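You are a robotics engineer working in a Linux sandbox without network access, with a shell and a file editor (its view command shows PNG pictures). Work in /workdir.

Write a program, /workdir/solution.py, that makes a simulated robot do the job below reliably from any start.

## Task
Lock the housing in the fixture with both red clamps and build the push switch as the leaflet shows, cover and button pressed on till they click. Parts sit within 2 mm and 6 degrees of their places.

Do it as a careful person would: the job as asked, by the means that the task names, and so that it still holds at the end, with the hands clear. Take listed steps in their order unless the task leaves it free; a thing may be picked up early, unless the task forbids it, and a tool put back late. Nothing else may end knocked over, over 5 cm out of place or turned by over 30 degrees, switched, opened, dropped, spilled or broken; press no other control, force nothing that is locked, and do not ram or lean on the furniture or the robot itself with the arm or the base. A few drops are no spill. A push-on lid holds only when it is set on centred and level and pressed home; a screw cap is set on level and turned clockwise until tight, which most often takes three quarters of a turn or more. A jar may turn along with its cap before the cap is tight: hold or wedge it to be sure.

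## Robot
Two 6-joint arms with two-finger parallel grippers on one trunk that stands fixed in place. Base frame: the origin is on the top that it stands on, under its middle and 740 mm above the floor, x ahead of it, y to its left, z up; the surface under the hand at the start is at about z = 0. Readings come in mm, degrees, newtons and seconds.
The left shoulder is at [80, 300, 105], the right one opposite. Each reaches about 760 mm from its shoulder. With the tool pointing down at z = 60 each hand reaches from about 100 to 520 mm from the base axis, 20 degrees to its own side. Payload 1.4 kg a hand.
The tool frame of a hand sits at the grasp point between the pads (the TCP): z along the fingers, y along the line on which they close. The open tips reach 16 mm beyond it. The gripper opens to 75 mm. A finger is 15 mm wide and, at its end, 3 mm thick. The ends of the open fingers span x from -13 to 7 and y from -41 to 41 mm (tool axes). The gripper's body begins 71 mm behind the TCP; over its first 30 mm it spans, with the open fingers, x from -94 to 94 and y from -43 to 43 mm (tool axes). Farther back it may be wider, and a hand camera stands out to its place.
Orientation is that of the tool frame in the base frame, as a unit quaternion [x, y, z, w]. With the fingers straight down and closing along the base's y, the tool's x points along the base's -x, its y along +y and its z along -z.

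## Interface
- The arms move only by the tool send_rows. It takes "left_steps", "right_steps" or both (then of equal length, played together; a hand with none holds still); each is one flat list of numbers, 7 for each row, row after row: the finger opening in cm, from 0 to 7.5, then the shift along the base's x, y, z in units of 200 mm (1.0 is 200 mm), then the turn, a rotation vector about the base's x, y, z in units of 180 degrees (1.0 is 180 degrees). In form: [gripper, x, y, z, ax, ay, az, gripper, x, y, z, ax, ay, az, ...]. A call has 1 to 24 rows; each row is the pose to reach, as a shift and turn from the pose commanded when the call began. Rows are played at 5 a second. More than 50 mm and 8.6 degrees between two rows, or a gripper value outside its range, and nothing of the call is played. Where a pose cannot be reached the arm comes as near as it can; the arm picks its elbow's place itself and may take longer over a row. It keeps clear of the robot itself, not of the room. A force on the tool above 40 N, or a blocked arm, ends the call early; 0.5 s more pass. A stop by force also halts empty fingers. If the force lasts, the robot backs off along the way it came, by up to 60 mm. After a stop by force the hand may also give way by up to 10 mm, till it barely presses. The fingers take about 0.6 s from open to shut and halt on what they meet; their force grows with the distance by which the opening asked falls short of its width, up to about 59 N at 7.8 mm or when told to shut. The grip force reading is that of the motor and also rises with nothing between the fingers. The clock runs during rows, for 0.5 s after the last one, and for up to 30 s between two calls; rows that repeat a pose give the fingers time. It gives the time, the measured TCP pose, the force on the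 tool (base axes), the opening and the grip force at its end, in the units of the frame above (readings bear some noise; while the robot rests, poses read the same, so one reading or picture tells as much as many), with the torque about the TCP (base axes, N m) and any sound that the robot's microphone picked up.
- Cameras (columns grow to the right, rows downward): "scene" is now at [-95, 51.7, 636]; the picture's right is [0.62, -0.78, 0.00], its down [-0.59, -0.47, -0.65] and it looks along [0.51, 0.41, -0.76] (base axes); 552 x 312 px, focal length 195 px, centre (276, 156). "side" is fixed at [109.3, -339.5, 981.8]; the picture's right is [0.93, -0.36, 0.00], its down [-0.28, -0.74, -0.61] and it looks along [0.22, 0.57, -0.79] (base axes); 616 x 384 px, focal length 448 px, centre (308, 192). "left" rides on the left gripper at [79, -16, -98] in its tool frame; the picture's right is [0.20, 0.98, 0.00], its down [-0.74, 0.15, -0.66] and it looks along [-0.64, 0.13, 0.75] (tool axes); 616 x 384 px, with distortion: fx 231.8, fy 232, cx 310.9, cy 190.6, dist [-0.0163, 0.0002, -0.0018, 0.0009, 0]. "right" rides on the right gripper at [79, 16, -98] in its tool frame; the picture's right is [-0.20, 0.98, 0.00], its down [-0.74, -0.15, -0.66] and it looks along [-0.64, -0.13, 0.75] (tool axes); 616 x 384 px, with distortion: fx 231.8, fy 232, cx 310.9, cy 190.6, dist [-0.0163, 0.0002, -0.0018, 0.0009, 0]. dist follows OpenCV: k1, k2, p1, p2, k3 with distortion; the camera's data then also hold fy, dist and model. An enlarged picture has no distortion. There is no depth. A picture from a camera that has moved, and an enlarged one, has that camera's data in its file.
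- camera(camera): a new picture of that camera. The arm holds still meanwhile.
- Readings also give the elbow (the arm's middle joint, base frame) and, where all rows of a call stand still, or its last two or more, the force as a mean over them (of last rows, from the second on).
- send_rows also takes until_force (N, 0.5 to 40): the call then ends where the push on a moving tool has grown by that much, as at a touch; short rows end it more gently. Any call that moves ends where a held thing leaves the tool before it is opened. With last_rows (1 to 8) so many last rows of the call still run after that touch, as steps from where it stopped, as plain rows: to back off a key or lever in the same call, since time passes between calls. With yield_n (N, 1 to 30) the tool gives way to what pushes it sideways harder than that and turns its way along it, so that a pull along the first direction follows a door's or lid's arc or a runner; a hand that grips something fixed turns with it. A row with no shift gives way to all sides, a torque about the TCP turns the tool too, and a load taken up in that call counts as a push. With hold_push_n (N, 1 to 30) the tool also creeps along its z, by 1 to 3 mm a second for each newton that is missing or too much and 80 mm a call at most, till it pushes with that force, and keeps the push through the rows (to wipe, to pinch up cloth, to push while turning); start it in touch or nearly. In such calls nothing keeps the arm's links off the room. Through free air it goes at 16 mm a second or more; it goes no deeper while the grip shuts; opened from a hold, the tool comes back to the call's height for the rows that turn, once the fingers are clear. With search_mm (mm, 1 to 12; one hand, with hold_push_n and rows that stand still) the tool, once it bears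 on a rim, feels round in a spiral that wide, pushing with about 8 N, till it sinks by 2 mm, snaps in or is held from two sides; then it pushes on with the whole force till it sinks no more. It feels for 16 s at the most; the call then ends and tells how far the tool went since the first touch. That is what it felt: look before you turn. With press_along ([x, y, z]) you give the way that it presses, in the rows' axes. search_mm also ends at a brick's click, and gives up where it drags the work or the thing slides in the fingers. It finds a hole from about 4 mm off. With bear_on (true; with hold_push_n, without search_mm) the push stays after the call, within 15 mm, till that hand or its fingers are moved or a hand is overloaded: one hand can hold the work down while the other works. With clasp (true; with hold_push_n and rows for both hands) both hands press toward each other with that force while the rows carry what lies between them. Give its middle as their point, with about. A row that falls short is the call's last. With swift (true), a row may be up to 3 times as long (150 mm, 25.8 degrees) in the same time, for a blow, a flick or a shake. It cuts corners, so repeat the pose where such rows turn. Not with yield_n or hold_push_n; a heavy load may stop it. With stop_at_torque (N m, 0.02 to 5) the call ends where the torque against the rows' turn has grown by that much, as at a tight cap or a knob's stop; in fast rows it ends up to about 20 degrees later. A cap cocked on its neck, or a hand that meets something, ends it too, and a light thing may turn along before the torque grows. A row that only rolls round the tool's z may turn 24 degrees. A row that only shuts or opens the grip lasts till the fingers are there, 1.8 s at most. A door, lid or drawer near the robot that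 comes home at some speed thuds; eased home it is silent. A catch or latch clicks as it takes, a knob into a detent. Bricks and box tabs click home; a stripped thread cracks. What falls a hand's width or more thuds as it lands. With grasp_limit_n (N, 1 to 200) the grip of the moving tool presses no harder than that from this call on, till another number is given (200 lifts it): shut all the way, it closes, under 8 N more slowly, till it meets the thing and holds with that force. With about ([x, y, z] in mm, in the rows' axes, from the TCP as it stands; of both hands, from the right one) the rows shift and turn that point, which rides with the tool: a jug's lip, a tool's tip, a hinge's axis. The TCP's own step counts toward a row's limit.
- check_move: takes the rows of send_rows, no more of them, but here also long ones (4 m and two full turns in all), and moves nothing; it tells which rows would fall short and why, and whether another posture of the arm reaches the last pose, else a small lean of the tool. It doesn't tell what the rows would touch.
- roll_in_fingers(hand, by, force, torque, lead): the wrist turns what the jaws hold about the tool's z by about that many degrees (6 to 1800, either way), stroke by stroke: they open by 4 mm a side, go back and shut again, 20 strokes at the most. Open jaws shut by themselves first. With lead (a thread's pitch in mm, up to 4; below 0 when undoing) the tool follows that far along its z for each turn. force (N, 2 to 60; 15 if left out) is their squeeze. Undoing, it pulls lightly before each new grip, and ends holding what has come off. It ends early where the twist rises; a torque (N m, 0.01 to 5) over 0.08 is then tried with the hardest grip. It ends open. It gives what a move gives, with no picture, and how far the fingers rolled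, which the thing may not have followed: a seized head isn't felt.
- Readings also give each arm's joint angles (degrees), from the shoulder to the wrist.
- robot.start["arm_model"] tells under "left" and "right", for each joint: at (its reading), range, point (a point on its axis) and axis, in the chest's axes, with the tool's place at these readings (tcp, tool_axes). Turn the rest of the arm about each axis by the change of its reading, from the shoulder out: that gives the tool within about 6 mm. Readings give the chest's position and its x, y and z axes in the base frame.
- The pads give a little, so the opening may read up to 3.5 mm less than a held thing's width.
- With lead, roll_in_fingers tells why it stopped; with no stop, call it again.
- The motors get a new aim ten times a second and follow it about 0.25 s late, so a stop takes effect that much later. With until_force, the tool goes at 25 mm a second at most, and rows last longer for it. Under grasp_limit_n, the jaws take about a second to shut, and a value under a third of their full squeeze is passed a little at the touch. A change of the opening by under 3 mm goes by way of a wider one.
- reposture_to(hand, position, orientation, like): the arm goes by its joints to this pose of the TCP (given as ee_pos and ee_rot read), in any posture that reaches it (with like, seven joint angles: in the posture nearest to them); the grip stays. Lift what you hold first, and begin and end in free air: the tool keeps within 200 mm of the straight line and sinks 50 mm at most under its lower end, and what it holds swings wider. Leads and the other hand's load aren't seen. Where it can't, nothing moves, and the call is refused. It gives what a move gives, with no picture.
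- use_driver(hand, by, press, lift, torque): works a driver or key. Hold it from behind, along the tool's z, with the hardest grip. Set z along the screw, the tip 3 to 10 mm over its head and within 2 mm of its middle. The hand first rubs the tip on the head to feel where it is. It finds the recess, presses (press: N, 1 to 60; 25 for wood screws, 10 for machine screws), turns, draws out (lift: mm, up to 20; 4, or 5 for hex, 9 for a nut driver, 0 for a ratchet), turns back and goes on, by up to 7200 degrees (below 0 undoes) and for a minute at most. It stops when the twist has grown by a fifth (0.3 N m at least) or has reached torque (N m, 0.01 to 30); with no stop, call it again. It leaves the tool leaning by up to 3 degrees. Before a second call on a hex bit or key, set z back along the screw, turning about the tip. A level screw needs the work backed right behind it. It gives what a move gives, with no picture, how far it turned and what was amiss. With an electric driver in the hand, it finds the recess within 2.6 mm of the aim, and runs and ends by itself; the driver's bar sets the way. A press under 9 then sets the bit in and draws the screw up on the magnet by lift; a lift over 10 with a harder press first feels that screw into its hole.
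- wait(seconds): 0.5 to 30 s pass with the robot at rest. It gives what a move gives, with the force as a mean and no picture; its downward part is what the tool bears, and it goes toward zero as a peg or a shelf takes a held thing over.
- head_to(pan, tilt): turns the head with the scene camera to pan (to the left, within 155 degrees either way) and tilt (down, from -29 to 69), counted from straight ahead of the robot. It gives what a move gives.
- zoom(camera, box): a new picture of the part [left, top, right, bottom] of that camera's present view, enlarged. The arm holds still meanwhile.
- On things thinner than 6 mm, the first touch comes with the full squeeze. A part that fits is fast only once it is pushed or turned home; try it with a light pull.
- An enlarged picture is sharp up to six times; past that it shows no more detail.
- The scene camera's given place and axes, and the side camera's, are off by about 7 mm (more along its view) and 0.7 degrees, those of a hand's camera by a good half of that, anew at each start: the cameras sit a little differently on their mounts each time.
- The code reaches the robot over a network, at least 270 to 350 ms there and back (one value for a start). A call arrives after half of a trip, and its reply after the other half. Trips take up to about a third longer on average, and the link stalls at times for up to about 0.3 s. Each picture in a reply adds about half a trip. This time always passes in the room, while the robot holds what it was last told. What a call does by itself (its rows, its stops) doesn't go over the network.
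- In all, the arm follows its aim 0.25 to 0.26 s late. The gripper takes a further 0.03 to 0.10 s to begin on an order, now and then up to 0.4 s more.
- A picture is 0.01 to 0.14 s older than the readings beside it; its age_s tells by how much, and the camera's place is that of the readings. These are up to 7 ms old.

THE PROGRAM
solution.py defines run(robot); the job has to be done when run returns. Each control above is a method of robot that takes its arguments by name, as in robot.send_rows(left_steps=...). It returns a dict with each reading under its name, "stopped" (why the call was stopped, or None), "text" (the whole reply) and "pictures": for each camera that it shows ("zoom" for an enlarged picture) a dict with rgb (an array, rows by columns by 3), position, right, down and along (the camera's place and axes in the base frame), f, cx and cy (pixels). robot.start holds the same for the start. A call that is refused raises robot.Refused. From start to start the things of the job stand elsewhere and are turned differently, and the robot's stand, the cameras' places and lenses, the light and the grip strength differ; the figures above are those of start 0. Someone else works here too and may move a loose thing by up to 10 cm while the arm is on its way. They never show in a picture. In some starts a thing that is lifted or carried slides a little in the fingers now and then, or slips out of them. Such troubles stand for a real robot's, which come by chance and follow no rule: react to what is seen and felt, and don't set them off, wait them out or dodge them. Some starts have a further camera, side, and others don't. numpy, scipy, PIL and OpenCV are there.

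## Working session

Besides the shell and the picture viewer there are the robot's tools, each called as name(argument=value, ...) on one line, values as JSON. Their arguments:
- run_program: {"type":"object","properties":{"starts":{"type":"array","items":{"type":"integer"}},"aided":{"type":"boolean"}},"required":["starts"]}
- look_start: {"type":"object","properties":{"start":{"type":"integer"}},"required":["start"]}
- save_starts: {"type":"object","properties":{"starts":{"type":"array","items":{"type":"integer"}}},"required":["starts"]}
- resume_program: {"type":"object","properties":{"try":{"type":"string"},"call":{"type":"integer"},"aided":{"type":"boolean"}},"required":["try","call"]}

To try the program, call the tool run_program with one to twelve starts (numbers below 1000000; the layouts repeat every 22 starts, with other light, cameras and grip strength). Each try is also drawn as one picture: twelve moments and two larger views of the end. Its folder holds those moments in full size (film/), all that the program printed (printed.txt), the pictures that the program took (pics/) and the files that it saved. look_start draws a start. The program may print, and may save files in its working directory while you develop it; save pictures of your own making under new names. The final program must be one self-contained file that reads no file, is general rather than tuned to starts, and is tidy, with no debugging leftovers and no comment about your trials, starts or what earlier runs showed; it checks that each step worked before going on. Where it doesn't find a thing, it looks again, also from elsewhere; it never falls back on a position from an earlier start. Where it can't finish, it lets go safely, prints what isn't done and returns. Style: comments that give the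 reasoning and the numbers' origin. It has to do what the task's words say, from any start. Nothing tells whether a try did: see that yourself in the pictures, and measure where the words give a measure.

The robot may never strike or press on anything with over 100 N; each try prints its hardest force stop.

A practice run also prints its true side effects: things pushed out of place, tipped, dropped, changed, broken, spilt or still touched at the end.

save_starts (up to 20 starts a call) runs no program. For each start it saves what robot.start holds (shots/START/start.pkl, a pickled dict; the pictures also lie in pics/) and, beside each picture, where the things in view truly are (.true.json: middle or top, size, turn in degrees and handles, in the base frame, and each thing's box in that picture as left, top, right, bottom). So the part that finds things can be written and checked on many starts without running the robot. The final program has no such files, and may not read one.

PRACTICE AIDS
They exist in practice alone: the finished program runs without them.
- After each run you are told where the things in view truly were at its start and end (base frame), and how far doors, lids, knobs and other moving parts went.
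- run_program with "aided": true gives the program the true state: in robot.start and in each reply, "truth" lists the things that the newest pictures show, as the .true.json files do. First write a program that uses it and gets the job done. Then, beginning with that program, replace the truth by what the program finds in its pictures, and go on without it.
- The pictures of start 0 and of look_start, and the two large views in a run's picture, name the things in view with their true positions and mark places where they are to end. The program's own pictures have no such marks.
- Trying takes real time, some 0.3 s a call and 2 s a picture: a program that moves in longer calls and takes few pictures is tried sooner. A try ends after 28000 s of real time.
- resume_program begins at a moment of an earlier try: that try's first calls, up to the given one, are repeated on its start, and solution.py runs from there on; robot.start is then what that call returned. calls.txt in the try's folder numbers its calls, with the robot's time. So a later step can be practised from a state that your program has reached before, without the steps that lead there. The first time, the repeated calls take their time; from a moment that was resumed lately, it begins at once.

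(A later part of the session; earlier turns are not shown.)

```bash
cd /workdir && cat harness.py build.py ed.py tr.sh g5.py lib.py; ls runs | tail -20; nproc; free -g
```

```text
# dev only: tracing wrappers round the final-style parts
from lib import *
import lib,os,traceback
class Wrap:
    def __init__(s,robot):
        s._r=robot;s.start=robot.start;s.Refused=robot.Refused;s.n=0;s.last=robot.start;s.truth={};s.clock=0;s.note(robot.start)
    def note(s,r):
        s.clock=r.get('clock',s.clock)
        if r.get('truth'): s.truth=r['truth']
    def __getattr__(s,n):
        if n.startswith('_'): raise AttributeError(n)
        def call(**kw):
            r=getattr(s._r,n)(**kw);s.n+=1;s.note(r)
            if 'clock' in r:
                s.last=r
                odd=[l for l in r['text'].splitlines() if not l.startswith(('clock','left_','right_','chest','head pan','left joints allow','right joints allow'))]
                odd=[l for l in odd if not l.startswith("stops so far")]
                if odd or r["stopped"]: say('  TEXT',n,r['stopped'],' | '.join(odd)[:300])
            return r
        return call
    def __getstate__(s): return {k:v for k,v in s.__dict__.items() if k not in('_r','Refused','last')}
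    def __setstate__(s,d): s.__dict__.update(d)
W=[None];T0=time.time();TRACE=[]
def say(*a):
    if not TRACE: TRACE.append(open('trace.txt','w'))
    print(f'[{W[0].n:3d}]',*a,file=TRACE[0],flush=True)
def wrap_robot(robot):
    TRACE.clear();W[0]=Wrap(robot);return W[0]
def fmt(T): return '(%.1f %.1f %.1f | %.1f %.1f %.1f)'%tuple(to_twist(T))
_fit=Cell.fit
def fit(self,view,name,expected=None):
    t=time.time();E=self.pose(name) if expected is None else expected;d=self.belief.doubt(view.camera,name)
    f=_fit(self,view,name,expected)
    say(f'   fit {name} sup {f.support:.2f} mer {f.merit:.2f} L{f.length:.0f} f{view.f:.0f} off',fmt(inv(E)@f.T),'sig %.1f %.1f'%(np.sqrt(np.trace(d[:3,:3])),np.sqrt(np.trace(d[3:,3:]))),f'{time.time()-t:.1f}s')
    os.makedirs('fits',exist_ok=True);o=self.occluders(view,[name])
    if max(view.size)<1000:
        view.im=draw(view,kind_of(name).shape,f.T,o,im=getattr(view,'im',None));cv2.imwrite(f'fits/{W[0].n:03d}.jpg',view.im,[1,85])
    pickle.dump(dict(rgb=cv2.imencode('.png',view.rgb)[1],f=view.f,centre=view.centre,T=view.T,E=E,fit=f.T,doubt=d,others=[x for x in o if norm(x.middle-E[:3,3])<250],name=name),open(f'fits/{W[0].n:03d}_{name.split()[0]}.pkl','wb')) if os.path.exists('/workdir/KEEP') else None
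    return f
Cell.fit=fit
_settle=Arm.settle
def settle(self,T,*a,**k):
    n=W[0].n;e0=fmt(inv(self.T)@T);r=_settle(self,T,*a,**k);say(f'   settle {e0} -> {fmt(inv(self.T)@T)} in {W[0].n-n}');return r
Arm.settle=settle
_travel=Cell.travel
def travel(self,arm,goal):
    t=time.time();r=_travel(self,arm,goal);say(f'   travel {arm.side} {np.round(goal)} err {np.round(arm.joints-goal,1)} {time.time()-t:.1f}s');return r
def checkpoint(obj,label):
    pickle.dump(obj,open(f'cp_{label}.pkl','wb'));say('CHECKPOINT',label,'call',W[0].n)
def restore(robot,path):
    obj=pickle.load(open(path,'rb'));w=obj.robot;w._r=robot;w.Refused=robot.Refused;w.last=robot.start;W[0]=w;TRACE.clear();return obj
lib.say=say;lib.fmt=fmt
KEY={'contact unit':'contact','orange terminal':'orange','green terminal':'green','first cord grip':'cord','second cord grip':'cord'}
def seed(cell,S):
    B=cell.belief;rng=np.random.default_rng(0)
    for name in ['fixture','leaflet',*PARTS]:
        T=truepose(S,KEY.get(name,name))[name.startswith('second')]
        T=shift(*rng.normal(0,3,2))@T;B.put(name,T,level_spread(T,5,.3,.1,2));cell.known.add(name)
    for name,end in CLAMPS.items(): B.put(name,clamp_pose(end,0),spread(.3,.3,.3,.1,.1,2),'fixture');cell.known.add(name)
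def fetch(cell,arm,name):
    B=cell.belief
    V=cell.viewpoints(arm,cell.pose(name)[:3,3],190,but=(name,));cell.travel(arm,V[0]);say(name,cell.look(arm,name),fmt(cell.pose(name)))
    G=grasps(kind_of(name),np.eye(4),SEATS[name].depth,(-30,-20,-10,0,10,20,30))
    p,op=cell.pick_costs(arm,name,cell.pose(name),G);f,turn=cell.fitting_costs(arm,name,G);k=np.argmin(p+f)
    say('grasp',k,fmt(G[k].T),op[k],turn[k],(p+f)[k])
    if not np.isfinite((p+f)[k]): return None
    cell.pick(arm,name,G[k],op[k]);say('held',arm.opening,fmt(inv(B.value[name])))
    return turn[k]

_advance=Job.advance
def advance(self,name):
    pickle.dump(self,open(f'cp_{W[0].n:03d}.pkl','wb'));say('ADVANCE',name,'clock',W[0].clock)
    return _advance(self,name)
Job.advance=advance
_find=Finder.find
def find(self,name):
    say('FIND',name);r=_find(self,name);say('FOUND',name,fmt(self.pose(name)));return r
Finder.find=find
_route=Cell.route
def route(self,arm,goal):
    t=time.time();r=_route(self,arm,goal);say(f'   route {arm.side} {np.round(goal)} {None if r is None else len(r)} {time.time()-t:.1f}s');return r
Cell.route=route
def devrun(robot,path=None):
    job=restore(robot,path) if path else Job(wrap_robot(robot))
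    try:
        job.build();job.finish()
    except Exception: say(traceback.format_exc());print(traceback.format_exc()[-600:])
    say('END clock',W[0].clock)
def seeded(robot):
    S=int(os.getcwd().split('start')[-1].split('_')[0])%22;J=Job(wrap_robot(robot))
    for name in ['fixture','leaflet',*PARTS]:
        P=truepose(S,KEY.get(name,name))
        if len(P)>name.startswith('second'): T=P[name.startswith('second')];J.belief.put(name,T,level_spread(T,3,.3,.1,2));J.known.add(name)
    for name,end in CLAMPS.items(): J.belief.put(name,clamp_pose(end,0),spread(.3,.3,.3,.1,.1,2),'fixture');J.known.add(name)
    J.order.sort(key=lambda side: norm(J.pose('fixture')[:3,3]-shoulder(side)))
    J.bench=J.in_range(GRID)&(GRID[...,0]>120)&(np.linalg.norm(GRID-J.pose('fixture')[:3,3],axis=2)<330)
    return J,S
# build.py final|dev [cp path]  -> solution.py
import sys,glob,re,ast
def final():
    src=open('/workdir/head.txt').read()
    for f in sorted(glob.glob('/workdir/parts/*.py')):
        t=open(f).read().strip('\n')
        t='\n'.join(l for l in t.split('\n') if not re.match(r'\s*say\(',l))
        src+=('' if src.endswith('"""\n') else '\n\n')+t+'\n'
    ast.parse(src);return src
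if sys.argv[1]=='final': s=final()
else: s="import sys;sys.path.insert(0,'/workdir')\nfrom harness import *\ndef run(robot): devrun(robot%s)\n"%(','+repr(__import__('os').path.abspath(glob.glob(sys.argv[2])[0])) if len(sys.argv)>2 else '')
open(sys.argv[3] if len(sys.argv)>3 else '/workdir/solution.py','w').write(s)
def sub(f,a,b,n=1):
    import glob
    p=glob.glob(f'/workdir/parts/{f}*.py')[0];s=open(p).read()
    assert s.count(a)>=1,(f,a[:60]);assert n==0 or s.count(a)==n,(f,a[:60],s.count(a))
    open(p,'w').write(s.replace(a,b))
def between(f,a,z,b):
    import glob
    p=glob.glob(f'/workdir/parts/{f}*.py')[0];s=open(p).read()
    i=s.index(a);j=s.index(z,i) if z else len(s);open(p,'w').write(s[:i]+b+s[j:])
#!/bin/bash
# tr.sh RUN [from] [to] [grep -v pattern]
sed 's/np.float64//g;s/np.float32//g;s/array//g;s/  */ /g' /workdir/runs/$1*/trace.txt | awk -v a=${2:-0} -v b=${3:-9999} '{n=$0; sub(/^\[ */,"",n); n=n+0; if($0 !~ /^\[/ || (n>=a && n<=b)) print}' | grep -Ev "${4:- fit | route | settle |hints|inspect|FIND|FOUND|plates|deliver}" | cut -c1-${W:-190}
from lib import *
import harness,lib
run,a,b,cp=sys.argv[1],int(sys.argv[2]),int(sys.argv[3]),sys.argv[4]
job=pickle.load(open(f'runs/{run}/cp_{cp}.pkl','rb'));arm=job.arms['left'];print('errors',job.belief.value['left'])
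calls=[l.split() for l in open(f'runs/{run}/calls.txt')];calls=[c for c in calls if c and c[0].isdigit()]
P=[c for c in calls if c[3] in('zoom','camera')];F=sorted(glob.glob(f'runs/{run}/pics/*.json'));F=[f for f in F if '/000_' not in f]
print(len(P),len(F))
for c,f in zip(P,F):
    if a<=int(c[0])<=b:
        d=json.load(open(f));T=pose(np.array([d['right'],d['down'],d['along']]).T,d['position']);q=joints_at('left',T@inv(arm.mount))
        print(c[0],c[1],f[-13:],d['age_s'],np.round(q,1),np.round(arm.belief.bias('left',q),1),np.round(T[:3,3]))
print([' '.join(c) for c in calls if a<=int(c[0])<=b])
import sys,json,glob,pickle,time;sys.path.insert(0,'/workdir/src')
for f in sorted(glob.glob('/workdir/parts/*.py')): exec(compile(open(f).read(),f,'exec'))
from dev import readlog
np.set_printoptions(precision=2,suppress=True,linewidth=170)
LAY={int(k):v for k,v in json.load(open('/workdir/layouts.json')).items()}
def truepose(s,name):
    if name=='fixture':
        a,b=[np.array(next(t for t in LAY[s] if t['name'].startswith(n))['pivot']) for n in('left sw','right sw')]
        return [upright(*((a+b)/2)[:2],np.degrees(np.arctan2(*(b-a)[1::-1])))]
    return [upright(*t['centre'][:2],t['yaw']) for t in LAY[s] if name in t['name'] and 'yaw' in t]
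def scenepics(s):
    L=readlog(glob.glob(f'/workdir/runs/01[12]_start{s}')[0])
    return [r['pictures']['scene'] for n,k,r in L if n=='camera'][0],[r['pictures']['zoom'] for n,k,r in L if n=='zoom'],L
def mosaic(s):
    full,Z,L=scenepics(s);Z=Z[:9];T=[]
    for k,p in enumerate(Z):
        ref=full['rgb'][k//3*104:k//3*104+104,k%3*184:k%3*184+184].astype(float);sm=cv2.resize(p['rgb'],(184,104),interpolation=cv2.INTER_AREA).astype(float)
        T.append(np.clip(p['rgb']*np.median((ref+1)/(sm+1),(0,1)),0,255).astype('uint8'))
    return View({**Z[0],'rgb':np.vstack([np.hstack(T[j*3:j*3+3]) for j in range(3)])})
def draw(view,shape,T,others=(),k=2,col=(0,255,255),im=None):
    if im is None: im=cv2.resize(view.rgb[:,:,::-1],None,fx=k,fy=k,interpolation=cv2.INTER_CUBIC)
    seen=seen_samples(view,shape,T,others)
    if seen.sum()==0: return im
    uv,n,J,sp=view.edges_of(shape,T,seen);o,sure=view.nearest_edges(uv,n,.8)
    for (u,v),s in zip((uv+.5)*k-.5,sure): cv2.circle(im,(int(round(u*8)),int(round(v*8))),6,col if s>.4 else (255,0,255),-1,cv2.LINE_AA,3)
    return im
def drawsolid(view,solid,im,k=2,col=(0,255,0)):
    uv=(view.project(solid.corners)+.5)*k-.5
    cv2.polylines(im,[cv2.convexHull(np.round(uv).astype(np.int32))],True,col,1,cv2.LINE_AA)
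def crop(im,view,P,k,w,h):
    u,v=(view.project(np.array(P,float))*k).astype(int);im=cv2.copyMakeBorder(im,h,h,w,w,cv2.BORDER_CONSTANT);u=np.clip(u,0,im.shape[1]-2*w);v=np.clip(v,0,im.shape[0]-2*h);return im[v+h-h//2:v+h+h-h//2,u+w-w//2:u+w+w-w//2]
def loadfit(f):
    d=pickle.load(open(f,'rb'));rgb=cv2.imdecode(d['rgb'],1)
    v=View(dict(rgb=rgb,f=d['f'],cx=d['centre'][0]+.5,cy=d['centre'][1]+.5,right=d['T'][:3,0],down=d['T'][:3,1],along=d['T'][:3,2],position=d['T'][:3,3]))
    return v,d
def fmt(T): return '(%.1f %.1f %.1f | %.1f %.1f %.1f)'%tuple(to_twist(T))
038_start48
038_start49
038_start50
038_start51
038_start53
041_start46
041_start50
042_start50
043_start50
044_start50
045_start52
045_start55
045_start56
045_start57
045_start58
045_start59
045_start61
045_start63
046_start56
047_start56
2
               total        used        free      shared  buff/cache   available
Mem:               3           0           3           0           0           3
Swap:              0           0           0
```

```bash
cd /workdir && W=220 ./tr.sh 045_start58 0 9999 | grep -nE "SETBACK|TEXT|choice|ADVANCE|Error|nan" | head -50
```

```text
3:[ 70] ADVANCE housing clock 199.8
4:[ 70] choice housing 1.3 ('left', '(0.0 0.0 22.9 | 180.0 -0.0 0.0)', '(0.0 0.0 0.0 | 0.0 0.0 0.0)', (75.0))
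6:[ 82] ADVANCE housing clock 226.7
11:[ 99] ADVANCE left clamp clock 281.3
12:[106] TEXT send_rows None heard: click
15:[111] ADVANCE right clamp clock 308.9
16:[123] TEXT send_rows None heard: click
19:[128] ADVANCE contact unit clock 342.1
20:[128] choice contact unit 15.6 ('left', '(2.9 4.9 46.3 | 139.3 80.4 -37.3)', '(0.0 0.0 0.0 | 0.0 0.0 0.0)', (26.0))
23:[147] ADVANCE contact unit clock 382.4
24:[154] ADVANCE contact unit clock 399.4
25:[154] choice contact unit 1.0 ('left', '(-0.0 -0.0 31.4 | 180.0 -0.0 0.0)', '(0.0 0.0 0.0 | 0.0 0.0 0.0)', (48.0))
27:[161] ADVANCE contact unit clock 414.4
32:[172] ADVANCE orange terminal clock 439.6
33:[172] choice orange terminal 12.9 ('left', '(-7.3 -0.0 31.7 | 0.0 140.0 0.0)', '(0.0 0.0 0.0 | 0.0 0.0 0.0)', (48.0))
34:[203] SETBACK SVD did not converge Traceback (most recent call last):
65: raise LinAlgError("SVD did not converge")
66:numpy.linalg.LinAlgError: SVD did not converge
68:[203] ADVANCE orange terminal clock 494.2
69:[203] choice orange terminal inf False
71:[203] SETBACK the orange terminal cannot be gripped 
72:[203] ADVANCE orange terminal clock 494.2
74:[203] SETBACK no free way for the left arm 
75:[203] ADVANCE orange terminal clock 494.2
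77:[203] SETBACK no free way for the left arm 
78:[203] ADVANCE orange terminal clock 494.2
80:[203] SETBACK no free way for the left arm 
81:[203] ADVANCE orange terminal clock 494.2
83:[203] SETBACK no free way for the left arm 
84:[203] ADVANCE orange terminal clock 494.2
86:[203] SETBACK no free way for the left arm 
87:[203] ADVANCE orange terminal clock 494.2
89:[203] SETBACK no free way for the left arm 
90:[203] ADVANCE orange terminal clock 494.2
92:[203] SETBACK no free way for the left arm 
93:[203] ADVANCE orange terminal clock 494.2
95:[203] SETBACK no free way for the left arm 
96:[203] ADVANCE orange terminal clock 494.2
98:[203] SETBACK no free way for the left arm 
99:[203] ADVANCE orange terminal clock 494.2
101:[203] SETBACK no free way for the left arm 
102:[203] ADVANCE orange terminal clock 494.2
104:[203] SETBACK no free way for the left arm 
105:[203] ADVANCE orange terminal clock 494.2
107:[203] SETBACK no free way for the left arm 
108:[203] ADVANCE orange terminal clock 494.2
110:[203] SETBACK no free way for the left arm 
111:[203] ADVANCE orange terminal clock 494.2
113:[203] SETBACK no free way for the left arm 
114:[203] ADVANCE orange terminal clock 494.2
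```

```bash
cd /workdir && for s in 57 61 52 63 59 56; do echo == $s; W=200 ./tr.sh 045_start$s 0 9999 | grep -E "SETBACK|Error|END" | head -30; done
```

```text
== 57
[ 86] SETBACK the left clamp is not where it was 
[ 89] SETBACK the left clamp is not where it was 
[172] SETBACK something is in the left arm's way 
[176] SETBACK the orange terminal is not where it was 
[182] SETBACK the orange terminal is not where it was 
[187] SETBACK something is in the left arm's way 
[193] SETBACK SVD did not converge in Linear Least Squares Traceback (most recent call last):
 raise LinAlgError("SVD did not converge in Linear Least Squares")
numpy.linalg.LinAlgError: SVD did not converge in Linear Least Squares
[196] SETBACK the orange terminal is not where it was 
[366] SETBACK the lamp is not where it was 
[593] SETBACK the cover cannot be made out in the fingers 
[602] SETBACK the cover is not where it was 
[691] END clock 1535.4
== 61
[331] SETBACK the lamp cannot be made out in the fingers 
[350] SETBACK the lamp cannot be made out in the fingers 
[371] SETBACK the lamp cannot be made out in the fingers 
[473] END clock 1056.9
== 52
[134] SETBACK no free way for the left arm 
[200] SETBACK the left arm would come too near to the robot's body 
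[484] END clock 1245.1
== 63
[198] SETBACK the orange terminal is not where it was 
[216] SETBACK the orange terminal is not where it was 
[481] END clock 1030.0
== 59
[362] END clock 871.6
== 56
[144] SETBACK the orange terminal is not where it was 
[158] SETBACK a move is beyond the left arm's joints 
[161] SETBACK the orange terminal is not where it was 
[166] SETBACK a move is beyond the left arm's joints 
[169] SETBACK the orange terminal is not where it was 
[313] SETBACK a move is beyond the left arm's joints 
[316] SETBACK the lamp is not where it was 
[319] SETBACK something is in the left arm's way 
[325] SETBACK a move is beyond the left arm's joints 
[420] END clock 958.7
```

```bash
cd /workdir && W=220 ./tr.sh 045_start58 172 203 "xxxx" | head -24; W=200 ./tr.sh 045_start57 70 100 "xxxx"
```

```text
[172] fit fixture sup 0.77 mer 0.77 L2502 f438 off (0.1 -0.6 0.7 | -0.2 0.1 0.1) sig 1.9 0.5 2.7s
[172] fit housing sup 0.63 mer 0.63 L3087 f438 off (0.2 -0.0 0.0 | -0.1 0.0 -0.0) sig 0.6 0.3 0.7s
[172] fit contact unit sup 0.69 mer 0.68 L609 f438 off (-0.4 0.1 -0.6 | -0.3 0.6 0.1) sig 2.1 1.2 0.9s
[172] seat contact unit (-0.1 0.1 0.1 | -0.3 0.7 0.1)
[172] ADVANCE orange terminal clock 439.6
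[172] choice orange terminal 12.9 ('left', '(-7.3 -0.0 31.7 | 0.0 140.0 0.0)', '(0.0 0.0 0.0 | 0.0 0.0 0.0)', (48.0))
[172] route left [ 14. 60. -54. -37. 27. 37.] 2 0.8s
[175] fit orange terminal sup 0.71 mer 0.70 L1838 f992 off (1.3 1.9 0.1 | -0.1 -0.4 -0.2) sig 4.6 1.1 1.0s
[180] settle (1.1 3.8 -4.5 | -0.1 0.2 0.9) -> (2.9 0.8 -0.6 | 0.2 0.2 0.7) in 5
[182] fit orange terminal sup 0.49 mer 0.47 L1984 f1085 off (0.5 0.8 0.2 | -0.2 1.0 -0.3) sig 2.4 0.7 1.5s
[191] settle (-2.0 0.3 1.9 | 0.3 0.6 0.3) -> (-1.9 -0.9 -1.0 | -0.6 -1.2 -0.5) in 9
[192] fit orange terminal sup 0.49 mer 0.47 L1967 f1070 off (0.8 -0.6 0.8 | 0.1 0.8 0.5) sig 2.8 0.8 0.9s
[203] SETBACK SVD did not converge Traceback (most recent call last):
 File "/workdir/parts/90_job.py", line 89, in insist
 action()
 ~~~~~~^^
 File "/workdir/parts/90_job.py", line 103, in <lambda>
 if not self.insist(lambda: self.advance(name), lambda: name in self.fitted, 24):
 ~~~~~~~~~~~~^^^^^^
 File "/workdir/harness.py", line 73, in advance
 return _advance(self,name)
 File "/workdir/parts/90_job.py", line 40, in advance
 self.fetch(name)
 ~~~~~~~~~~^^^^^^
[ 72] fit fixture sup 0.67 mer 0.65 L1525 f330 off (-1.0 -1.8 3.2 | 0.5 -0.7 0.1) sig 3.9 1.0 2.1s
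[ 72] fit housing sup 0.57 mer 0.56 L3173 f330 off (-0.1 -0.1 0.1 | -0.3 -0.2 -0.1) sig 0.9 1.6 3.1s
[ 75] settle (2.6 0.3 11.8 | -2.5 0.5 -0.6) -> (0.7 -0.4 -0.3 | 0.0 -0.0 -0.1) in 3
[ 76] fit fixture sup 0.66 mer 0.65 L1861 f317 off (1.3 1.3 -0.7 | 0.6 0.0 -0.2) sig 1.9 0.5 2.2s
[ 76] fit housing sup 0.56 mer 0.56 L3042 f317 off (0.2 0.0 -0.1 | -0.0 -0.3 -0.1) sig 0.9 1.6 1.4s
[ 77] settle (-1.8 0.6 1.4 | -0.7 0.4 -0.0) -> (0.1 -0.3 -0.8 | -0.1 0.1 -0.0) in 1
[ 78] fit fixture sup 0.62 mer 0.61 L1968 f317 off (0.4 -0.0 0.2 | 0.1 0.0 -0.0) sig 1.2 0.4 2.2s
[ 78] fit housing sup 0.59 mer 0.59 L3043 f317 off (-0.0 -0.1 -0.0 | -0.1 0.1 -0.1) sig 0.9 1.6 1.3s
[ 78] settle (-0.1 -0.3 0.2 | -0.4 0.1 -0.1) -> (-0.1 -0.3 0.2 | -0.4 0.1 -0.1) in 0
[ 78] entry (-0.3 0.7 4.7 | 0.5 0.3 -0.1)
[ 79] down (0.0 0.1 63.8 | 0.3 0.7 0.0) 13.5 []
[ 80] fit fixture sup 0.67 mer 0.67 L2206 f306 off (0.5 -0.2 -0.3 | -0.2 -0.2 0.0) sig 1.3 0.4 1.1s
[ 80] fit housing sup 0.63 mer 0.63 L2759 f306 off (0.2 0.1 0.0 | 0.2 -0.3 -0.0) sig 0.9 1.6 0.8s
[ 80] seen (-0.0 -0.0 64.6 | 0.3 0.4 -0.1)
[ 84] fit fixture sup 0.65 mer 0.64 L2496 f337 off (-1.0 -0.6 0.5 | 0.0 0.1 0.0) sig 2.0 0.5 1.1s
[ 84] fit housing sup 0.61 mer 0.60 L2752 f337 off (-0.6 0.5 0.1 | 0.5 -0.8 -0.2) sig 2.1 1.2 1.1s
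[ 84] seat housing (-0.3 0.4 -0.2 | 0.5 -0.7 -0.2)
[ 84] ADVANCE left clamp clock 243.2
[ 84] route left [ -3. 18. -7. -27. -13. -39.] 2 0.3s
[ 86] fit left clamp sup 0.35 mer 0.34 L1450 f804 off (4.2 2.5 1.4 | 0.3 -0.2 0.0) sig 3.8 1.0 1.9s
[ 86] SETBACK the left clamp is not where it was 
[ 87] ADVANCE left clamp clock 253.9
[ 87] route left [ -6. 27. -20. -15. -6. -37.] 1 0.1s
[ 89] fit left clamp sup 0.29 mer 0.26 L1484 f806 off (1.4 -0.2 3.3 | 0.1 -0.0 -1.4) sig 3.8 1.0 0.7s
[ 89] SETBACK the left clamp is not where it was 
[ 90] ADVANCE left clamp clock 259.6
[ 90] route left [ 0. 11. 3. -37. -20. -40.] 1 0.2s
[ 92] fit left clamp sup 0.62 mer 0.55 L1374 f772 off (5.9 6.5 0.4 | 0.7 -0.2 -2.0) sig 4.1 1.0 0.6s
[ 93] settle (-3.4 -5.8 4.1 | 1.7 -0.6 1.1) -> (1.4 -1.4 2.9 | 0.6 0.3 -0.1) in 1
[ 95] fit left clamp sup 0.56 mer 0.54 L1491 f831 off (0.9 1.3 -0.1 | -0.0 -0.1 -0.5) sig 2.2 0.6 0.8s
[ 95] settle (-0.1 0.5 1.1 | 0.4 0.2 0.0) -> (-0.1 0.5 1.1 | 0.4 0.2 0.0) in 0
[ 98] TEXT send_rows None heard: click
[ 98] turned (-82.7 0.1 1.0 | -0.5 -0.2 90.7) [-8.1, 6.3, -3.3] ['heard: click']
 File "/workdir/parts/90_job.py", line 89, in insist
 action()
 ~~~~~~^^
 File "/workdir/parts/90_job.py", line 103, in <lambda>
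 if not self.insist(lambda: self.advance(name), lambda: name in self.fitted, 24):
 ~~~~~~~~~~~~^^^^^^
 File "/workdir/harness.py", line 73, in advance
 return _advance(self,name)
 File "/workdir/parts/90_job.py", line 40, in advance
 self.fetch(name)
 ~~~~~~~~~~^^^^^^
 File "/workdir/parts/90_job.py", line 48, in fetch
 self.rake(stroke[1], name, *stroke[2:])
 ~~~~~~~~~^^^^^^^^^^^^^^^^^^^^^^^^^^^^^^
 File "/workdir/parts/85_handling.py", line 135, in rake
 arm.follow([arm.solve(tool)] + [raised(shift(*t * move) @ tool, -depth) for t in np.linspace(0, 1, 16)], touching=True)
 ~~~~~~^^^^^^^^^^^^^^^^^^^^^^^^^^^^^^^^^
 File "/workdir/parts/85_handling.py", line 113, in raised
 return arm.solve(T) - height * (arm.dip(tip) if height > 0 else arm.sink(arm.solve(T)))
 ~~~~~~~~^^^^^^^^^^^^^^
 File "/workdir/parts/60_arm.py", line 211, in sink
 return np.r_[0, np.linalg.lstsq((moved - tip).T, (0, 0, -1), rcond=None)[0], 0, 0, 0]
 ~~~~~~~~~~~~~~~^^^^^^^^^^^^^^^^^^^^^^^^^^^^^^^^^^^^^^^^^
 x, resids, rank, s = _umath_linalg.lstsq(a, b, rcond,
 ~~~~~~~~~~~~~~~~~~~^^^^^^^^^^^^^
 signature=signature)
 ^^^^^^^^^^^^^^^^^^^^
 raise LinAlgError("SVD did not converge in Linear Least Squares")
numpy.linalg.LinAlgError: SVD did not converge in Linear Least Squares
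```

```bash
cd /workdir && W=200 ./tr.sh 045_start57 570 625 "route|hints"; echo; W=200 ./tr.sh 045_start61 315 392 "route|hints"
```

```text
 File "/workdir/parts/90_job.py", line 89, in insist
 action()
 ~~~~~~^^
 File "/workdir/parts/90_job.py", line 103, in <lambda>
 if not self.insist(lambda: self.advance(name), lambda: name in self.fitted, 24):
 ~~~~~~~~~~~~^^^^^^
 File "/workdir/harness.py", line 73, in advance
 return _advance(self,name)
 File "/workdir/parts/90_job.py", line 40, in advance
 self.fetch(name)
 ~~~~~~~~~~^^^^^^
 File "/workdir/parts/90_job.py", line 48, in fetch
 self.rake(stroke[1], name, *stroke[2:])
 ~~~~~~~~~^^^^^^^^^^^^^^^^^^^^^^^^^^^^^^
 File "/workdir/parts/85_handling.py", line 135, in rake
 arm.follow([arm.solve(tool)] + [raised(shift(*t * move) @ tool, -depth) for t in np.linspace(0, 1, 16)], touching=True)
 ~~~~~~^^^^^^^^^^^^^^^^^^^^^^^^^^^^^^^^^
 File "/workdir/parts/85_handling.py", line 113, in raised
 return arm.solve(T) - height * (arm.dip(tip) if height > 0 else arm.sink(arm.solve(T)))
 ~~~~~~~~^^^^^^^^^^^^^^
 File "/workdir/parts/60_arm.py", line 211, in sink
 return np.r_[0, np.linalg.lstsq((moved - tip).T, (0, 0, -1), rcond=None)[0], 0, 0, 0]
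 ~~~~~~~~~~~~~~~^^^^^^^^^^^^^^^^^^^^^^^^^^^^^^^^^^^^^^^^^
 x, resids, rank, s = _umath_linalg.lstsq(a, b, rcond,
 ~~~~~~~~~~~~~~~~~~~^^^^^^^^^^^^^
 signature=signature)
 ^^^^^^^^^^^^^^^^^^^^
 raise LinAlgError("SVD did not converge in Linear Least Squares")
numpy.linalg.LinAlgError: SVD did not converge in Linear Least Squares

[579] settle (-5.4 0.7 0.7 | 0.0 -1.1 -0.2) -> (-2.5 2.0 -0.0 | -0.4 -0.5 -0.4) in 12
[580] fit cover sup 0.83 mer 0.76 L1418 f476 off (1.8 1.6 0.1 | -0.4 0.4 -0.5) sig 1.2 0.4 0.2s
[590] settle (-4.7 0.9 0.4 | -0.4 -0.8 -0.8) -> (-2.2 0.6 0.2 | -0.5 -0.1 -1.4) in 10
[591] closed 55.7 56.0 56.0
[593] fit cover sup 0.12 mer 0.12 L574 f260 off (0.0 -0.1 -2.3 | 0.1 -1.2 0.6) sig 3.4 2.7 0.4s
[593] fit cover sup 0.06 mer 0.05 L562 f260 off (1.7 -1.8 -3.2 | 3.8 0.4 1.7) sig 13.4 11.2 0.4s
[593] fit cover sup 0.07 mer 0.05 L513 f260 off (3.5 3.7 10.8 | 2.8 10.3 -2.8) sig 13.4 11.2 0.3s
[593] fit cover sup 0.28 mer 0.23 L592 f260 off (7.5 -0.0 0.1 | 0.4 9.3 -0.0) sig 13.4 11.2 0.4s
[593] fit cover sup 0.04 mer 0.02 L837 f260 off (0.5 -7.2 1.8 | 0.4 2.1 6.0) sig 13.4 11.2 0.3s
[593] fit cover sup 0.02 mer 0.02 L822 f260 off (-0.4 1.0 1.3 | -1.3 1.2 -0.9) sig 13.4 11.2 0.3s
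[593] fit cover sup 0.30 mer 0.29 L587 f260 off (3.0 0.3 0.8 | 2.7 0.3 0.0) sig 13.4 11.2 0.3s
[593] SETBACK the cover cannot be made out in the fingers 
[595] ADVANCE cover clock 1351.9
[595] deliver cover inf 32.45514228468817 (260.0 -60.0 19.0 | 173.9 -46.6 -0.0)
[602] fit cover sup 0.36 mer 0.33 L630 f370 off (13.9 -2.2 -1.3 | -0.0 0.2 0.3) sig 6.6 6.1 0.4s
[602] SETBACK the cover is not where it was 
[603] ADVANCE cover clock 1366.7
[603] FIND cover
[605] inspect cover [297. -81. 10.] 1 ((0.84), (0.88), (0.18), '(315.1 -90.6 1.1 | -0.3 0.5 -30.2)')
[605] inspect cover [ 356. -113. 10.] 1 ((0.47), (0.62), (0.0), '(324.9 -96.1 1.6 | -0.3 -0.0 -30.3)')
[605] inspect cover [260. -60. 12.] 1 None
[605] FOUND cover (316.2 -90.5 0.0 | -0.0 0.0 -30.2)
[605] ADVANCE cover clock 1369.3
[605] choice cover 13.0 ('left', '(-2.0 0.0 22.2 | 0.0 170.0 0.0)', '(0.0 0.0 0.0 | 0.0 0.0 0.0)', (75.0))
[605] stroke cover inf False
[607] fit cover sup 0.78 mer 0.77 L1461 f476 off (1.1 -0.9 1.5 | -0.1 0.2 0.2) sig 2.6 0.7 0.6s
[609] settle (-4.5 -0.8 -2.4 | 0.2 -0.3 -0.2) -> (-0.9 0.8 0.0 | -0.0 0.1 -0.1) in 2
[611] fit cover sup 0.78 mer 0.77 L1506 f446 off (-0.5 -0.8 0.2 | -0.1 0.2 0.0) sig 1.8 0.5 0.6s
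[612] settle (0.5 -0.6 1.5 | -0.1 0.5 0.1) -> (1.1 -0.5 1.3 | -0.2 0.6 0.1) in 1
[613] fit cover sup 0.78 mer 0.77 L1560 f459 off (-0.2 0.1 -0.2 | -0.0 0.1 0.0) sig 0.7 0.3 0.1s
[613] settle (0.4 -0.7 0.3 | -0.1 0.5 0.1) -> (0.4 -0.7 0.3 | -0.1 0.5 0.1) in 0
[614] closed 55.4 56.0 56.0
[616] fit cover sup 0.76 mer 0.75 L1417 f445 off (0.8 0.1 1.0 | -0.1 -0.1 0.1) sig 1.5 2.7 0.5s
[616] ADVANCE cover clock 1389.5
[616] deliver cover inf 10.250322525008185 (260.0 -60.0 0.0 | 0.0 0.0 30.0)
[623] fit cover sup 0.80 mer 0.78 L1302 f438 off (0.2 -1.4 4.0 | 0.1 1.0 -0.6) sig 6.6 6.1 0.5s
[623] ADVANCE cover clock 1403.4
[623] choice cover 1.4 ('left', '(2.0 0.0 22.2 | -0.0 -170.0 -0.0)', '(0.0 0.0 0.0 | 0.0 0.0 0.0)', (75.0))
[625] fit cover sup 0.95 mer 0.90 L1213 f435 off (-6.3 -0.4 1.4 | 0.1 0.3 -0.3) sig 2.7 0.8 0.5s

[317] settle (8.3 -2.2 16.6 | 0.2 -0.0 -0.0) -> (-0.9 0.4 -0.3 | -0.3 0.2 0.1) in 4
[318] fit fixture sup 0.60 mer 0.59 L2080 f450 off (1.2 1.2 -1.0 | 0.2 -0.1 0.1) sig 1.9 0.5 1.1s
[318] fit housing sup 0.49 mer 0.44 L2962 f450 off (0.2 -1.0 0.9 | 0.1 0.2 -0.1) sig 0.4 0.2 0.2s
[318] fit lamp sup 0.65 mer 0.65 L284 f450 off (-0.8 -0.1 0.3 | 0.1 -0.0 -0.0) sig 1.4 1.9 0.3s
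[320] settle (-1.0 -0.8 -0.0 | -0.1 0.3 0.1) -> (-0.4 -0.1 -0.7 | -0.4 0.4 0.1) in 2
[321] fit fixture sup 0.58 mer 0.57 L2140 f450 off (-0.3 0.2 0.0 | -0.1 -0.1 0.0) sig 0.7 0.2 1.1s
[321] fit housing sup 0.50 mer 0.45 L2961 f450 off (0.1 -0.8 0.8 | 0.0 0.1 -0.1) sig 0.4 0.2 0.2s
[321] fit lamp sup 0.63 mer 0.63 L287 f450 off (-0.7 -0.1 0.5 | 0.1 -0.2 -0.0) sig 1.5 2.1 0.3s
[322] settle (-0.2 -0.1 -1.3 | -0.3 0.8 0.1) -> (-0.8 0.4 -1.0 | -0.4 0.6 0.1) in 1
[323] fit fixture sup 0.57 mer 0.57 L2095 f449 off (-0.0 -0.1 -0.0 | -0.1 -0.1 0.1) sig 0.6 0.2 0.2s
[323] fit housing sup 0.49 mer 0.45 L2953 f449 off (0.1 -0.7 0.7 | 0.0 0.0 -0.1) sig 0.3 0.2 0.4s
[323] fit lamp sup 0.64 mer 0.64 L284 f449 off (-0.8 -0.1 0.6 | 0.0 0.2 0.0) sig 1.6 2.1 0.7s
[328] settle (-0.2 0.1 -1.3 | -0.3 0.8 0.1) -> (-1.2 0.4 -0.2 | -0.1 0.5 0.1) in 5
[329] fit fixture sup 0.60 mer 0.60 L2112 f449 off (0.3 0.6 -0.2 | -0.0 -0.1 0.0) sig 1.3 0.3 1.0s
[329] fit housing sup 0.46 mer 0.41 L3063 f449 off (0.1 -0.9 0.8 | -0.1 -0.0 -0.2) sig 0.4 0.2 0.2s
[329] fit lamp sup 0.64 mer 0.64 L285 f449 off (-0.8 -0.1 0.6 | -0.0 0.0 -0.0) sig 1.6 2.1 0.3s
[329] entry (-0.0 0.2 4.0 | 0.5 -1.5 0.1)
[330] down (-0.5 -0.3 5.3 | -0.2 -0.2 0.1) 10.3 []
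[331] fit fixture sup 0.57 mer 0.56 L2608 f436 off (0.1 -0.7 -0.7 | -0.4 -0.0 0.0) sig 1.4 0.4 0.9s
[331] fit housing sup 0.48 mer 0.46 L2702 f436 off (0.3 -0.4 0.5 | 0.1 0.2 0.0) sig 0.4 0.2 0.1s
[331] fit lamp sup 0.55 mer 0.55 L43 f436 off (0.0 -0.1 0.6 | 0.0 -0.1 0.0) sig 1.7 2.2 0.4s
[331] fit lamp sup 0.69 mer 0.69 L38 f436 off (1.5 -0.4 0.4 | -0.8 -2.1 0.0) sig 6.4 11.1 0.5s
[331] fit lamp sup 0.68 mer 0.68 L37 f436 off (1.5 -0.4 0.3 | -0.9 -1.4 0.0) sig 6.4 11.1 0.4s
[331] fit lamp sup 0.68 mer 0.67 L37 f436 off (1.7 -0.5 0.1 | -0.9 -1.2 -0.0) sig 6.4 11.1 0.4s
[331] fit lamp sup 0.65 mer 0.65 L37 f436 off (-1.5 -0.5 1.1 | -0.7 0.9 -0.0) sig 6.4 11.1 0.5s
[331] fit lamp sup 0.62 mer 0.62 L38 f436 off (-1.5 -0.3 1.0 | -0.6 1.5 -0.0) sig 6.4 11.1 0.8s
[331] fit lamp sup 0.70 mer 0.70 L38 f436 off (0.2 -0.2 -0.0 | -0.5 -0.4 0.0) sig 6.4 11.1 0.6s
[331] SETBACK the lamp cannot be made out in the fingers 
[333] ADVANCE lamp clock 756.9
[333] deliver lamp 5.814773718392946 inf False
[335] fit fixture sup 0.64 mer 0.64 L1848 f404 off (-0.3 1.0 0.1 | 0.0 -0.1 -0.1) sig 2.3 0.6 1.1s
[335] fit housing sup 0.53 mer 0.50 L2617 f404 off (0.4 -0.5 0.7 | -0.0 -0.0 -0.2) sig 0.5 0.3 0.2s
[335] fit lamp sup 0.68 mer 0.68 L326 f404 off (-0.4 -0.0 0.7 | 0.2 -1.2 0.4) sig 6.5 11.2 0.5s
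[339] settle (4.7 -0.1 14.1 | -0.1 0.0 1.1) -> (1.1 -0.0 1.5 | 0.2 0.3 -0.1) in 4
[340] fit fixture sup 0.63 mer 0.63 L1953 f434 off (-0.3 0.2 -0.2 | -0.1 -0.1 0.2) sig 1.6 0.4 1.2s
[340] fit housing sup 0.49 mer 0.46 L3003 f434 off (0.4 -0.6 0.7 | 0.0 0.1 -0.1) sig 0.4 0.2 0.2s
[340] fit lamp sup 0.63 mer 0.63 L305 f434 off (-1.6 -0.2 0.8 | -0.1 1.1 0.2) sig 2.7 3.5 0.7s
[342] settle (1.6 -0.1 1.7 | 0.3 -0.5 0.2) -> (-0.9 0.1 -1.5 | 0.0 -1.2 0.2) in 2
[343] fit fixture sup 0.61 mer 0.60 L2104 f438 off (0.6 0.2 -0.3 | 0.0 -0.2 0.1) sig 0.9 0.3 0.9s
[343] fit housing sup 0.50 mer 0.47 L2912 f438 off (0.4 -0.7 0.7 | 0.1 0.1 -0.1) sig 0.4 0.2 0.2s
[343] fit lamp sup 0.62 mer 0.62 L287 f438 off (-0.4 -0.1 0.3 | -0.0 -0.0 0.0) sig 2.5 3.4 0.4s
[345] settle (-0.2 -0.8 -1.5 | 0.1 -1.0 0.1) -> (0.4 0.0 -0.8 | -0.1 -0.9 0.0) in 2
[346] fit fixture sup 0.65 mer 0.64 L1929 f439 off (-0.5 -0.2 -0.7 | -0.1 -0.1 0.1) sig 1.0 0.3 1.3s
[346] fit housing sup 0.52 mer 0.49 L2900 f439 off (0.3 -0.6 0.6 | -0.0 0.0 -0.1) sig 0.4 0.2 0.3s
[346] fit lamp sup 0.66 mer 0.66 L294 f439 off (-0.2 0.0 0.2 | -0.0 -0.3 0.1) sig 2.4 3.4 0.6s
[347] settle (1.0 0.0 -1.0 | -0.0 -0.4 0.1) -> (0.3 0.5 -0.8 | -0.2 -0.6 0.1) in 1
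[348] fit fixture sup 0.63 mer 0.63 L2019 f441 off (0.0 -0.1 -0.3 | -0.1 -0.1 0.1) sig 0.6 0.2 0.2s
[348] fit housing sup 0.51 mer 0.48 L2910 f441 off (0.3 -0.6 0.6 | -0.0 0.0 -0.1) sig 0.3 0.2 0.2s
[348] fit lamp sup 0.62 mer 0.62 L289 f441 off (-0.2 -0.0 0.2 | -0.0 -0.0 0.1) sig 2.2 3.2 0.3s
[348] entry (1.3 -0.1 3.9 | 0.4 -0.5 0.1)
[349] down (0.2 -0.5 5.7 | 0.1 -0.3 0.2) 11.7 []
[350] fit fixture sup 0.52 mer 0.51 L2560 f429 off (0.1 0.4 -0.0 | 0.4 0.3 -0.3) sig 1.6 0.4 1.4s
[350] fit housing sup 0.46 mer 0.45 L2654 f429 off (0.1 -0.2 0.3 | -0.4 -0.2 0.0) sig 0.4 0.2 0.2s
[350] fit lamp sup 0.60 mer 0.60 L46 f429 off (-0.3 0.0 0.3 | -0.0 0.7 -0.1) sig 2.2 3.2 0.4s
[350] fit lamp sup 0.63 mer 0.63 L45 f429 off (-1.4 -0.3 0.4 | -0.7 3.1 -0.0) sig 6.5 11.3 0.8s
[350] fit lamp sup 0.64 mer 0.64 L45 f429 off (-1.5 -0.1 0.4 | -0.2 3.2 -0.0) sig 6.5 11.3 0.9s
[350] fit lamp sup 0.64 mer 0.64 L45 f429 off (-1.2 0.2 0.3 | 0.3 3.0 -0.1) sig 6.5 11.3 0.6s
[350] fit lamp sup 0.64 mer 0.64 L45 f429 off (-0.7 0.3 0.1 | 0.7 2.6 -0.0) sig 6.5 11.3 1.2s
[350] fit lamp sup 0.63 mer 0.63 L45 f429 off (-0.8 0.4 0.2 | 1.1 2.3 -0.0) sig 6.5 11.3 0.9s
[350] fit lamp sup 0.64 mer 0.64 L45 f429 off (-0.1 0.1 -0.0 | 0.2 0.3 -0.0) sig 6.5 11.3 0.9s
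[350] SETBACK the lamp cannot be made out in the fingers 
[352] ADVANCE lamp clock 797.1
[352] deliver lamp 9.662570260339054 11.286566823009256 (280.0 340.0 0.0 | 0.0 0.0 60.0)
[354] fit fixture sup 0.61 mer 0.60 L1786 f403 off (0.2 0.1 -0.2 | -0.4 -0.2 0.3) sig 2.3 0.6 1.6s
[354] fit housing sup 0.52 mer 0.51 L2565 f403 off (0.1 -0.0 0.5 | 0.0 -0.0 -0.1) sig 0.5 0.3 0.2s
[354] fit lamp sup 0.66 mer 0.66 L311 f403 off (-0.0 0.0 0.3 | 0.3 0.1 0.8) sig 6.6 11.4 1.0s
[357] settle (5.6 -0.0 14.5 | 0.3 -1.0 0.8) -> (-1.3 0.1 -1.5 | 0.0 -0.2 0.2) in 3
[358] fit fixture sup 0.62 mer 0.62 L2089 f431 off (0.1 -0.0 -0.1 | 0.1 -0.1 -0.0) sig 1.7 0.5 1.8s
[358] fit housing sup 0.47 mer 0.46 L2832 f431 off (0.1 -0.4 0.7 | -0.0 0.1 -0.1) sig 0.4 0.2 0.2s
[358] fit lamp sup 0.65 mer 0.65 L261 f431 off (-0.5 -0.1 0.2 | -0.1 -0.1 0.1) sig 3.0 4.1 0.6s
[360] settle (-0.9 -0.2 -1.8 | 0.1 0.0 0.4) -> (-0.1 0.5 1.7 | 0.2 0.6 0.3) in 2
[361] fit fixture sup 0.66 mer 0.66 L1906 f434 off (-0.0 0.1 -0.3 | -0.0 -0.0 0.1) sig 1.0 0.3 1.2s
[361] fit housing sup 0.48 mer 0.47 L2823 f434 off (0.0 -0.3 0.6 | 0.0 0.0 -0.1) sig 0.4 0.2 0.2s
[361] fit lamp sup 0.61 mer 0.61 L289 f434 off (-1.3 -0.1 0.4 | -0.1 1.7 0.7) sig 2.7 4.0 0.6s
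[365] settle (0.5 0.1 1.7 | 0.4 -1.0 1.0) -> (1.4 0.3 0.4 | -0.1 -0.6 -0.0) in 4
[366] fit fixture sup 0.65 mer 0.65 L1927 f437 off (0.5 0.2 -0.0 | 0.0 -0.1 0.1) sig 1.4 0.4 1.4s
[366] fit housing sup 0.49 mer 0.47 L2816 f437 off (0.0 -0.3 0.7 | -0.0 -0.0 -0.1) sig 0.4 0.2 0.2s
[366] fit lamp sup 0.63 mer 0.63 L295 f437 off (-0.7 -0.1 0.6 | -0.1 -0.5 0.8) sig 2.5 3.7 0.6s
[368] settle (1.4 -0.4 0.3 | 0.4 0.0 0.7) -> (0.1 -0.4 -0.5 | 0.2 -0.3 -0.0) in 2
[369] fit fixture sup 0.64 mer 0.64 L1970 f439 off (-0.0 0.4 -0.2 | 0.0 0.0 0.0) sig 1.1 0.3 1.1s
[369] fit housing sup 0.48 mer 0.46 L2868 f439 off (0.0 -0.3 0.6 | -0.0 0.0 -0.1) sig 0.4 0.2 0.2s
[369] fit lamp sup 0.65 mer 0.65 L301 f439 off (-0.0 -0.0 0.2 | -0.1 -0.4 -0.2) sig 2.3 3.5 0.4s
[369] entry (1.0 1.1 4.3 | 0.7 -1.0 -0.2)
[370] down (-0.7 -0.3 5.5 | -0.0 -0.2 0.2) 11.5 []
[371] fit fixture sup 0.55 mer 0.54 L2468 f425 off (-0.0 -1.0 -1.0 | -0.2 0.1 0.2) sig 1.5 0.4 1.2s
[371] fit housing sup 0.46 mer 0.46 L2660 f425 off (0.3 0.2 0.1 | -0.0 -0.0 -0.0) sig 0.4 0.2 0.2s
[371] fit lamp sup 0.77 mer 0.77 L35 f425 off (-0.2 -0.0 0.3 | 0.0 0.3 0.0) sig 2.2 3.3 0.3s
[371] fit lamp sup 0.78 mer 0.78 L35 f425 off (-0.3 -0.2 0.2 | -0.6 0.9 -0.0) sig 6.5 11.3 0.6s
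[371] fit lamp sup 0.78 mer 0.78 L35 f425 off (-0.4 -0.2 0.2 | -0.4 1.2 -0.0) sig 6.5 11.3 0.6s
[371] fit lamp sup 0.78 mer 0.78 L35 f425 off (-0.2 -0.1 0.1 | -0.2 1.3 -0.0) sig 6.5 11.3 0.6s
[371] fit lamp sup 0.78 mer 0.78 L35 f425 off (-0.5 -0.0 0.2 | 0.0 1.4 0.0) sig 6.5 11.3 0.6s
[371] fit lamp sup 0.76 mer 0.76 L31 f425 off (-0.6 0.1 0.3 | 0.2 1.4 0.0) sig 6.5 11.3 0.9s
[371] fit lamp sup 0.76 mer 0.76 L31 f425 off (0.1 -0.1 -0.1 | -0.1 0.1 -0.0) sig 6.5 11.3 1.3s
[371] SETBACK the lamp cannot be made out in the fingers 
[373] ADVANCE lamp clock 848.3
[373] deliver lamp 13.551343715715438 11.295492373433227 (280.0 340.0 0.0 | 0.0 0.0 60.0)
[380] fit lamp sup 0.60 mer 0.59 L850 f981 off (1.0 -1.8 1.9 | 0.7 0.5 0.7) sig 6.7 6.1 0.5s
[380] ADVANCE lamp clock 862.4
[380] choice lamp 2.7 ('left', '(0.0 2.0 36.2 | 122.0 122.0 -10.7)', '(0.0 0.0 0.0 | 0.0 0.0 0.0)', (32.0))
[382] fit lamp sup 0.65 mer 0.64 L1171 f1199 off (0.1 -0.6 0.2 | 0.7 0.1 -3.0) sig 4.3 2.5 0.9s
[383] settle (-1.8 0.7 -0.9 | 0.9 0.1 3.2) -> (-1.5 -0.1 -0.5 | 0.2 -0.2 0.4) in 1
[385] fit lamp sup 0.69 mer 0.68 L1269 f1172 off (-0.8 0.4 -0.3 | 0.3 0.1 -0.7) sig 2.3 1.4 0.8s
[386] settle (0.5 -2.7 0.9 | 0.4 0.3 0.8) -> (0.1 0.8 0.2 | -0.6 0.2 0.7) in 1
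[387] fit lamp sup 0.69 mer 0.68 L1283 f1207 off (-0.2 0.0 -0.2 | 0.1 0.0 -0.5) sig 1.7 1.0 0.3s
[387] settle (0.4 0.5 0.3 | -0.4 0.3 1.3) -> (0.4 0.5 0.3 | -0.4 0.3 1.3) in 0
[388] closed 10.6 11.6 11.6
[390] fit lamp sup 0.55 mer 0.55 L982 f1215 off (-0.1 -0.0 -0.9 | 0.6 0.4 -0.1) sig 1.8 2.7 0.7s
[390] ADVANCE lamp clock 882.0
[390] deliver lamp 2.678655039880814 inf False
```

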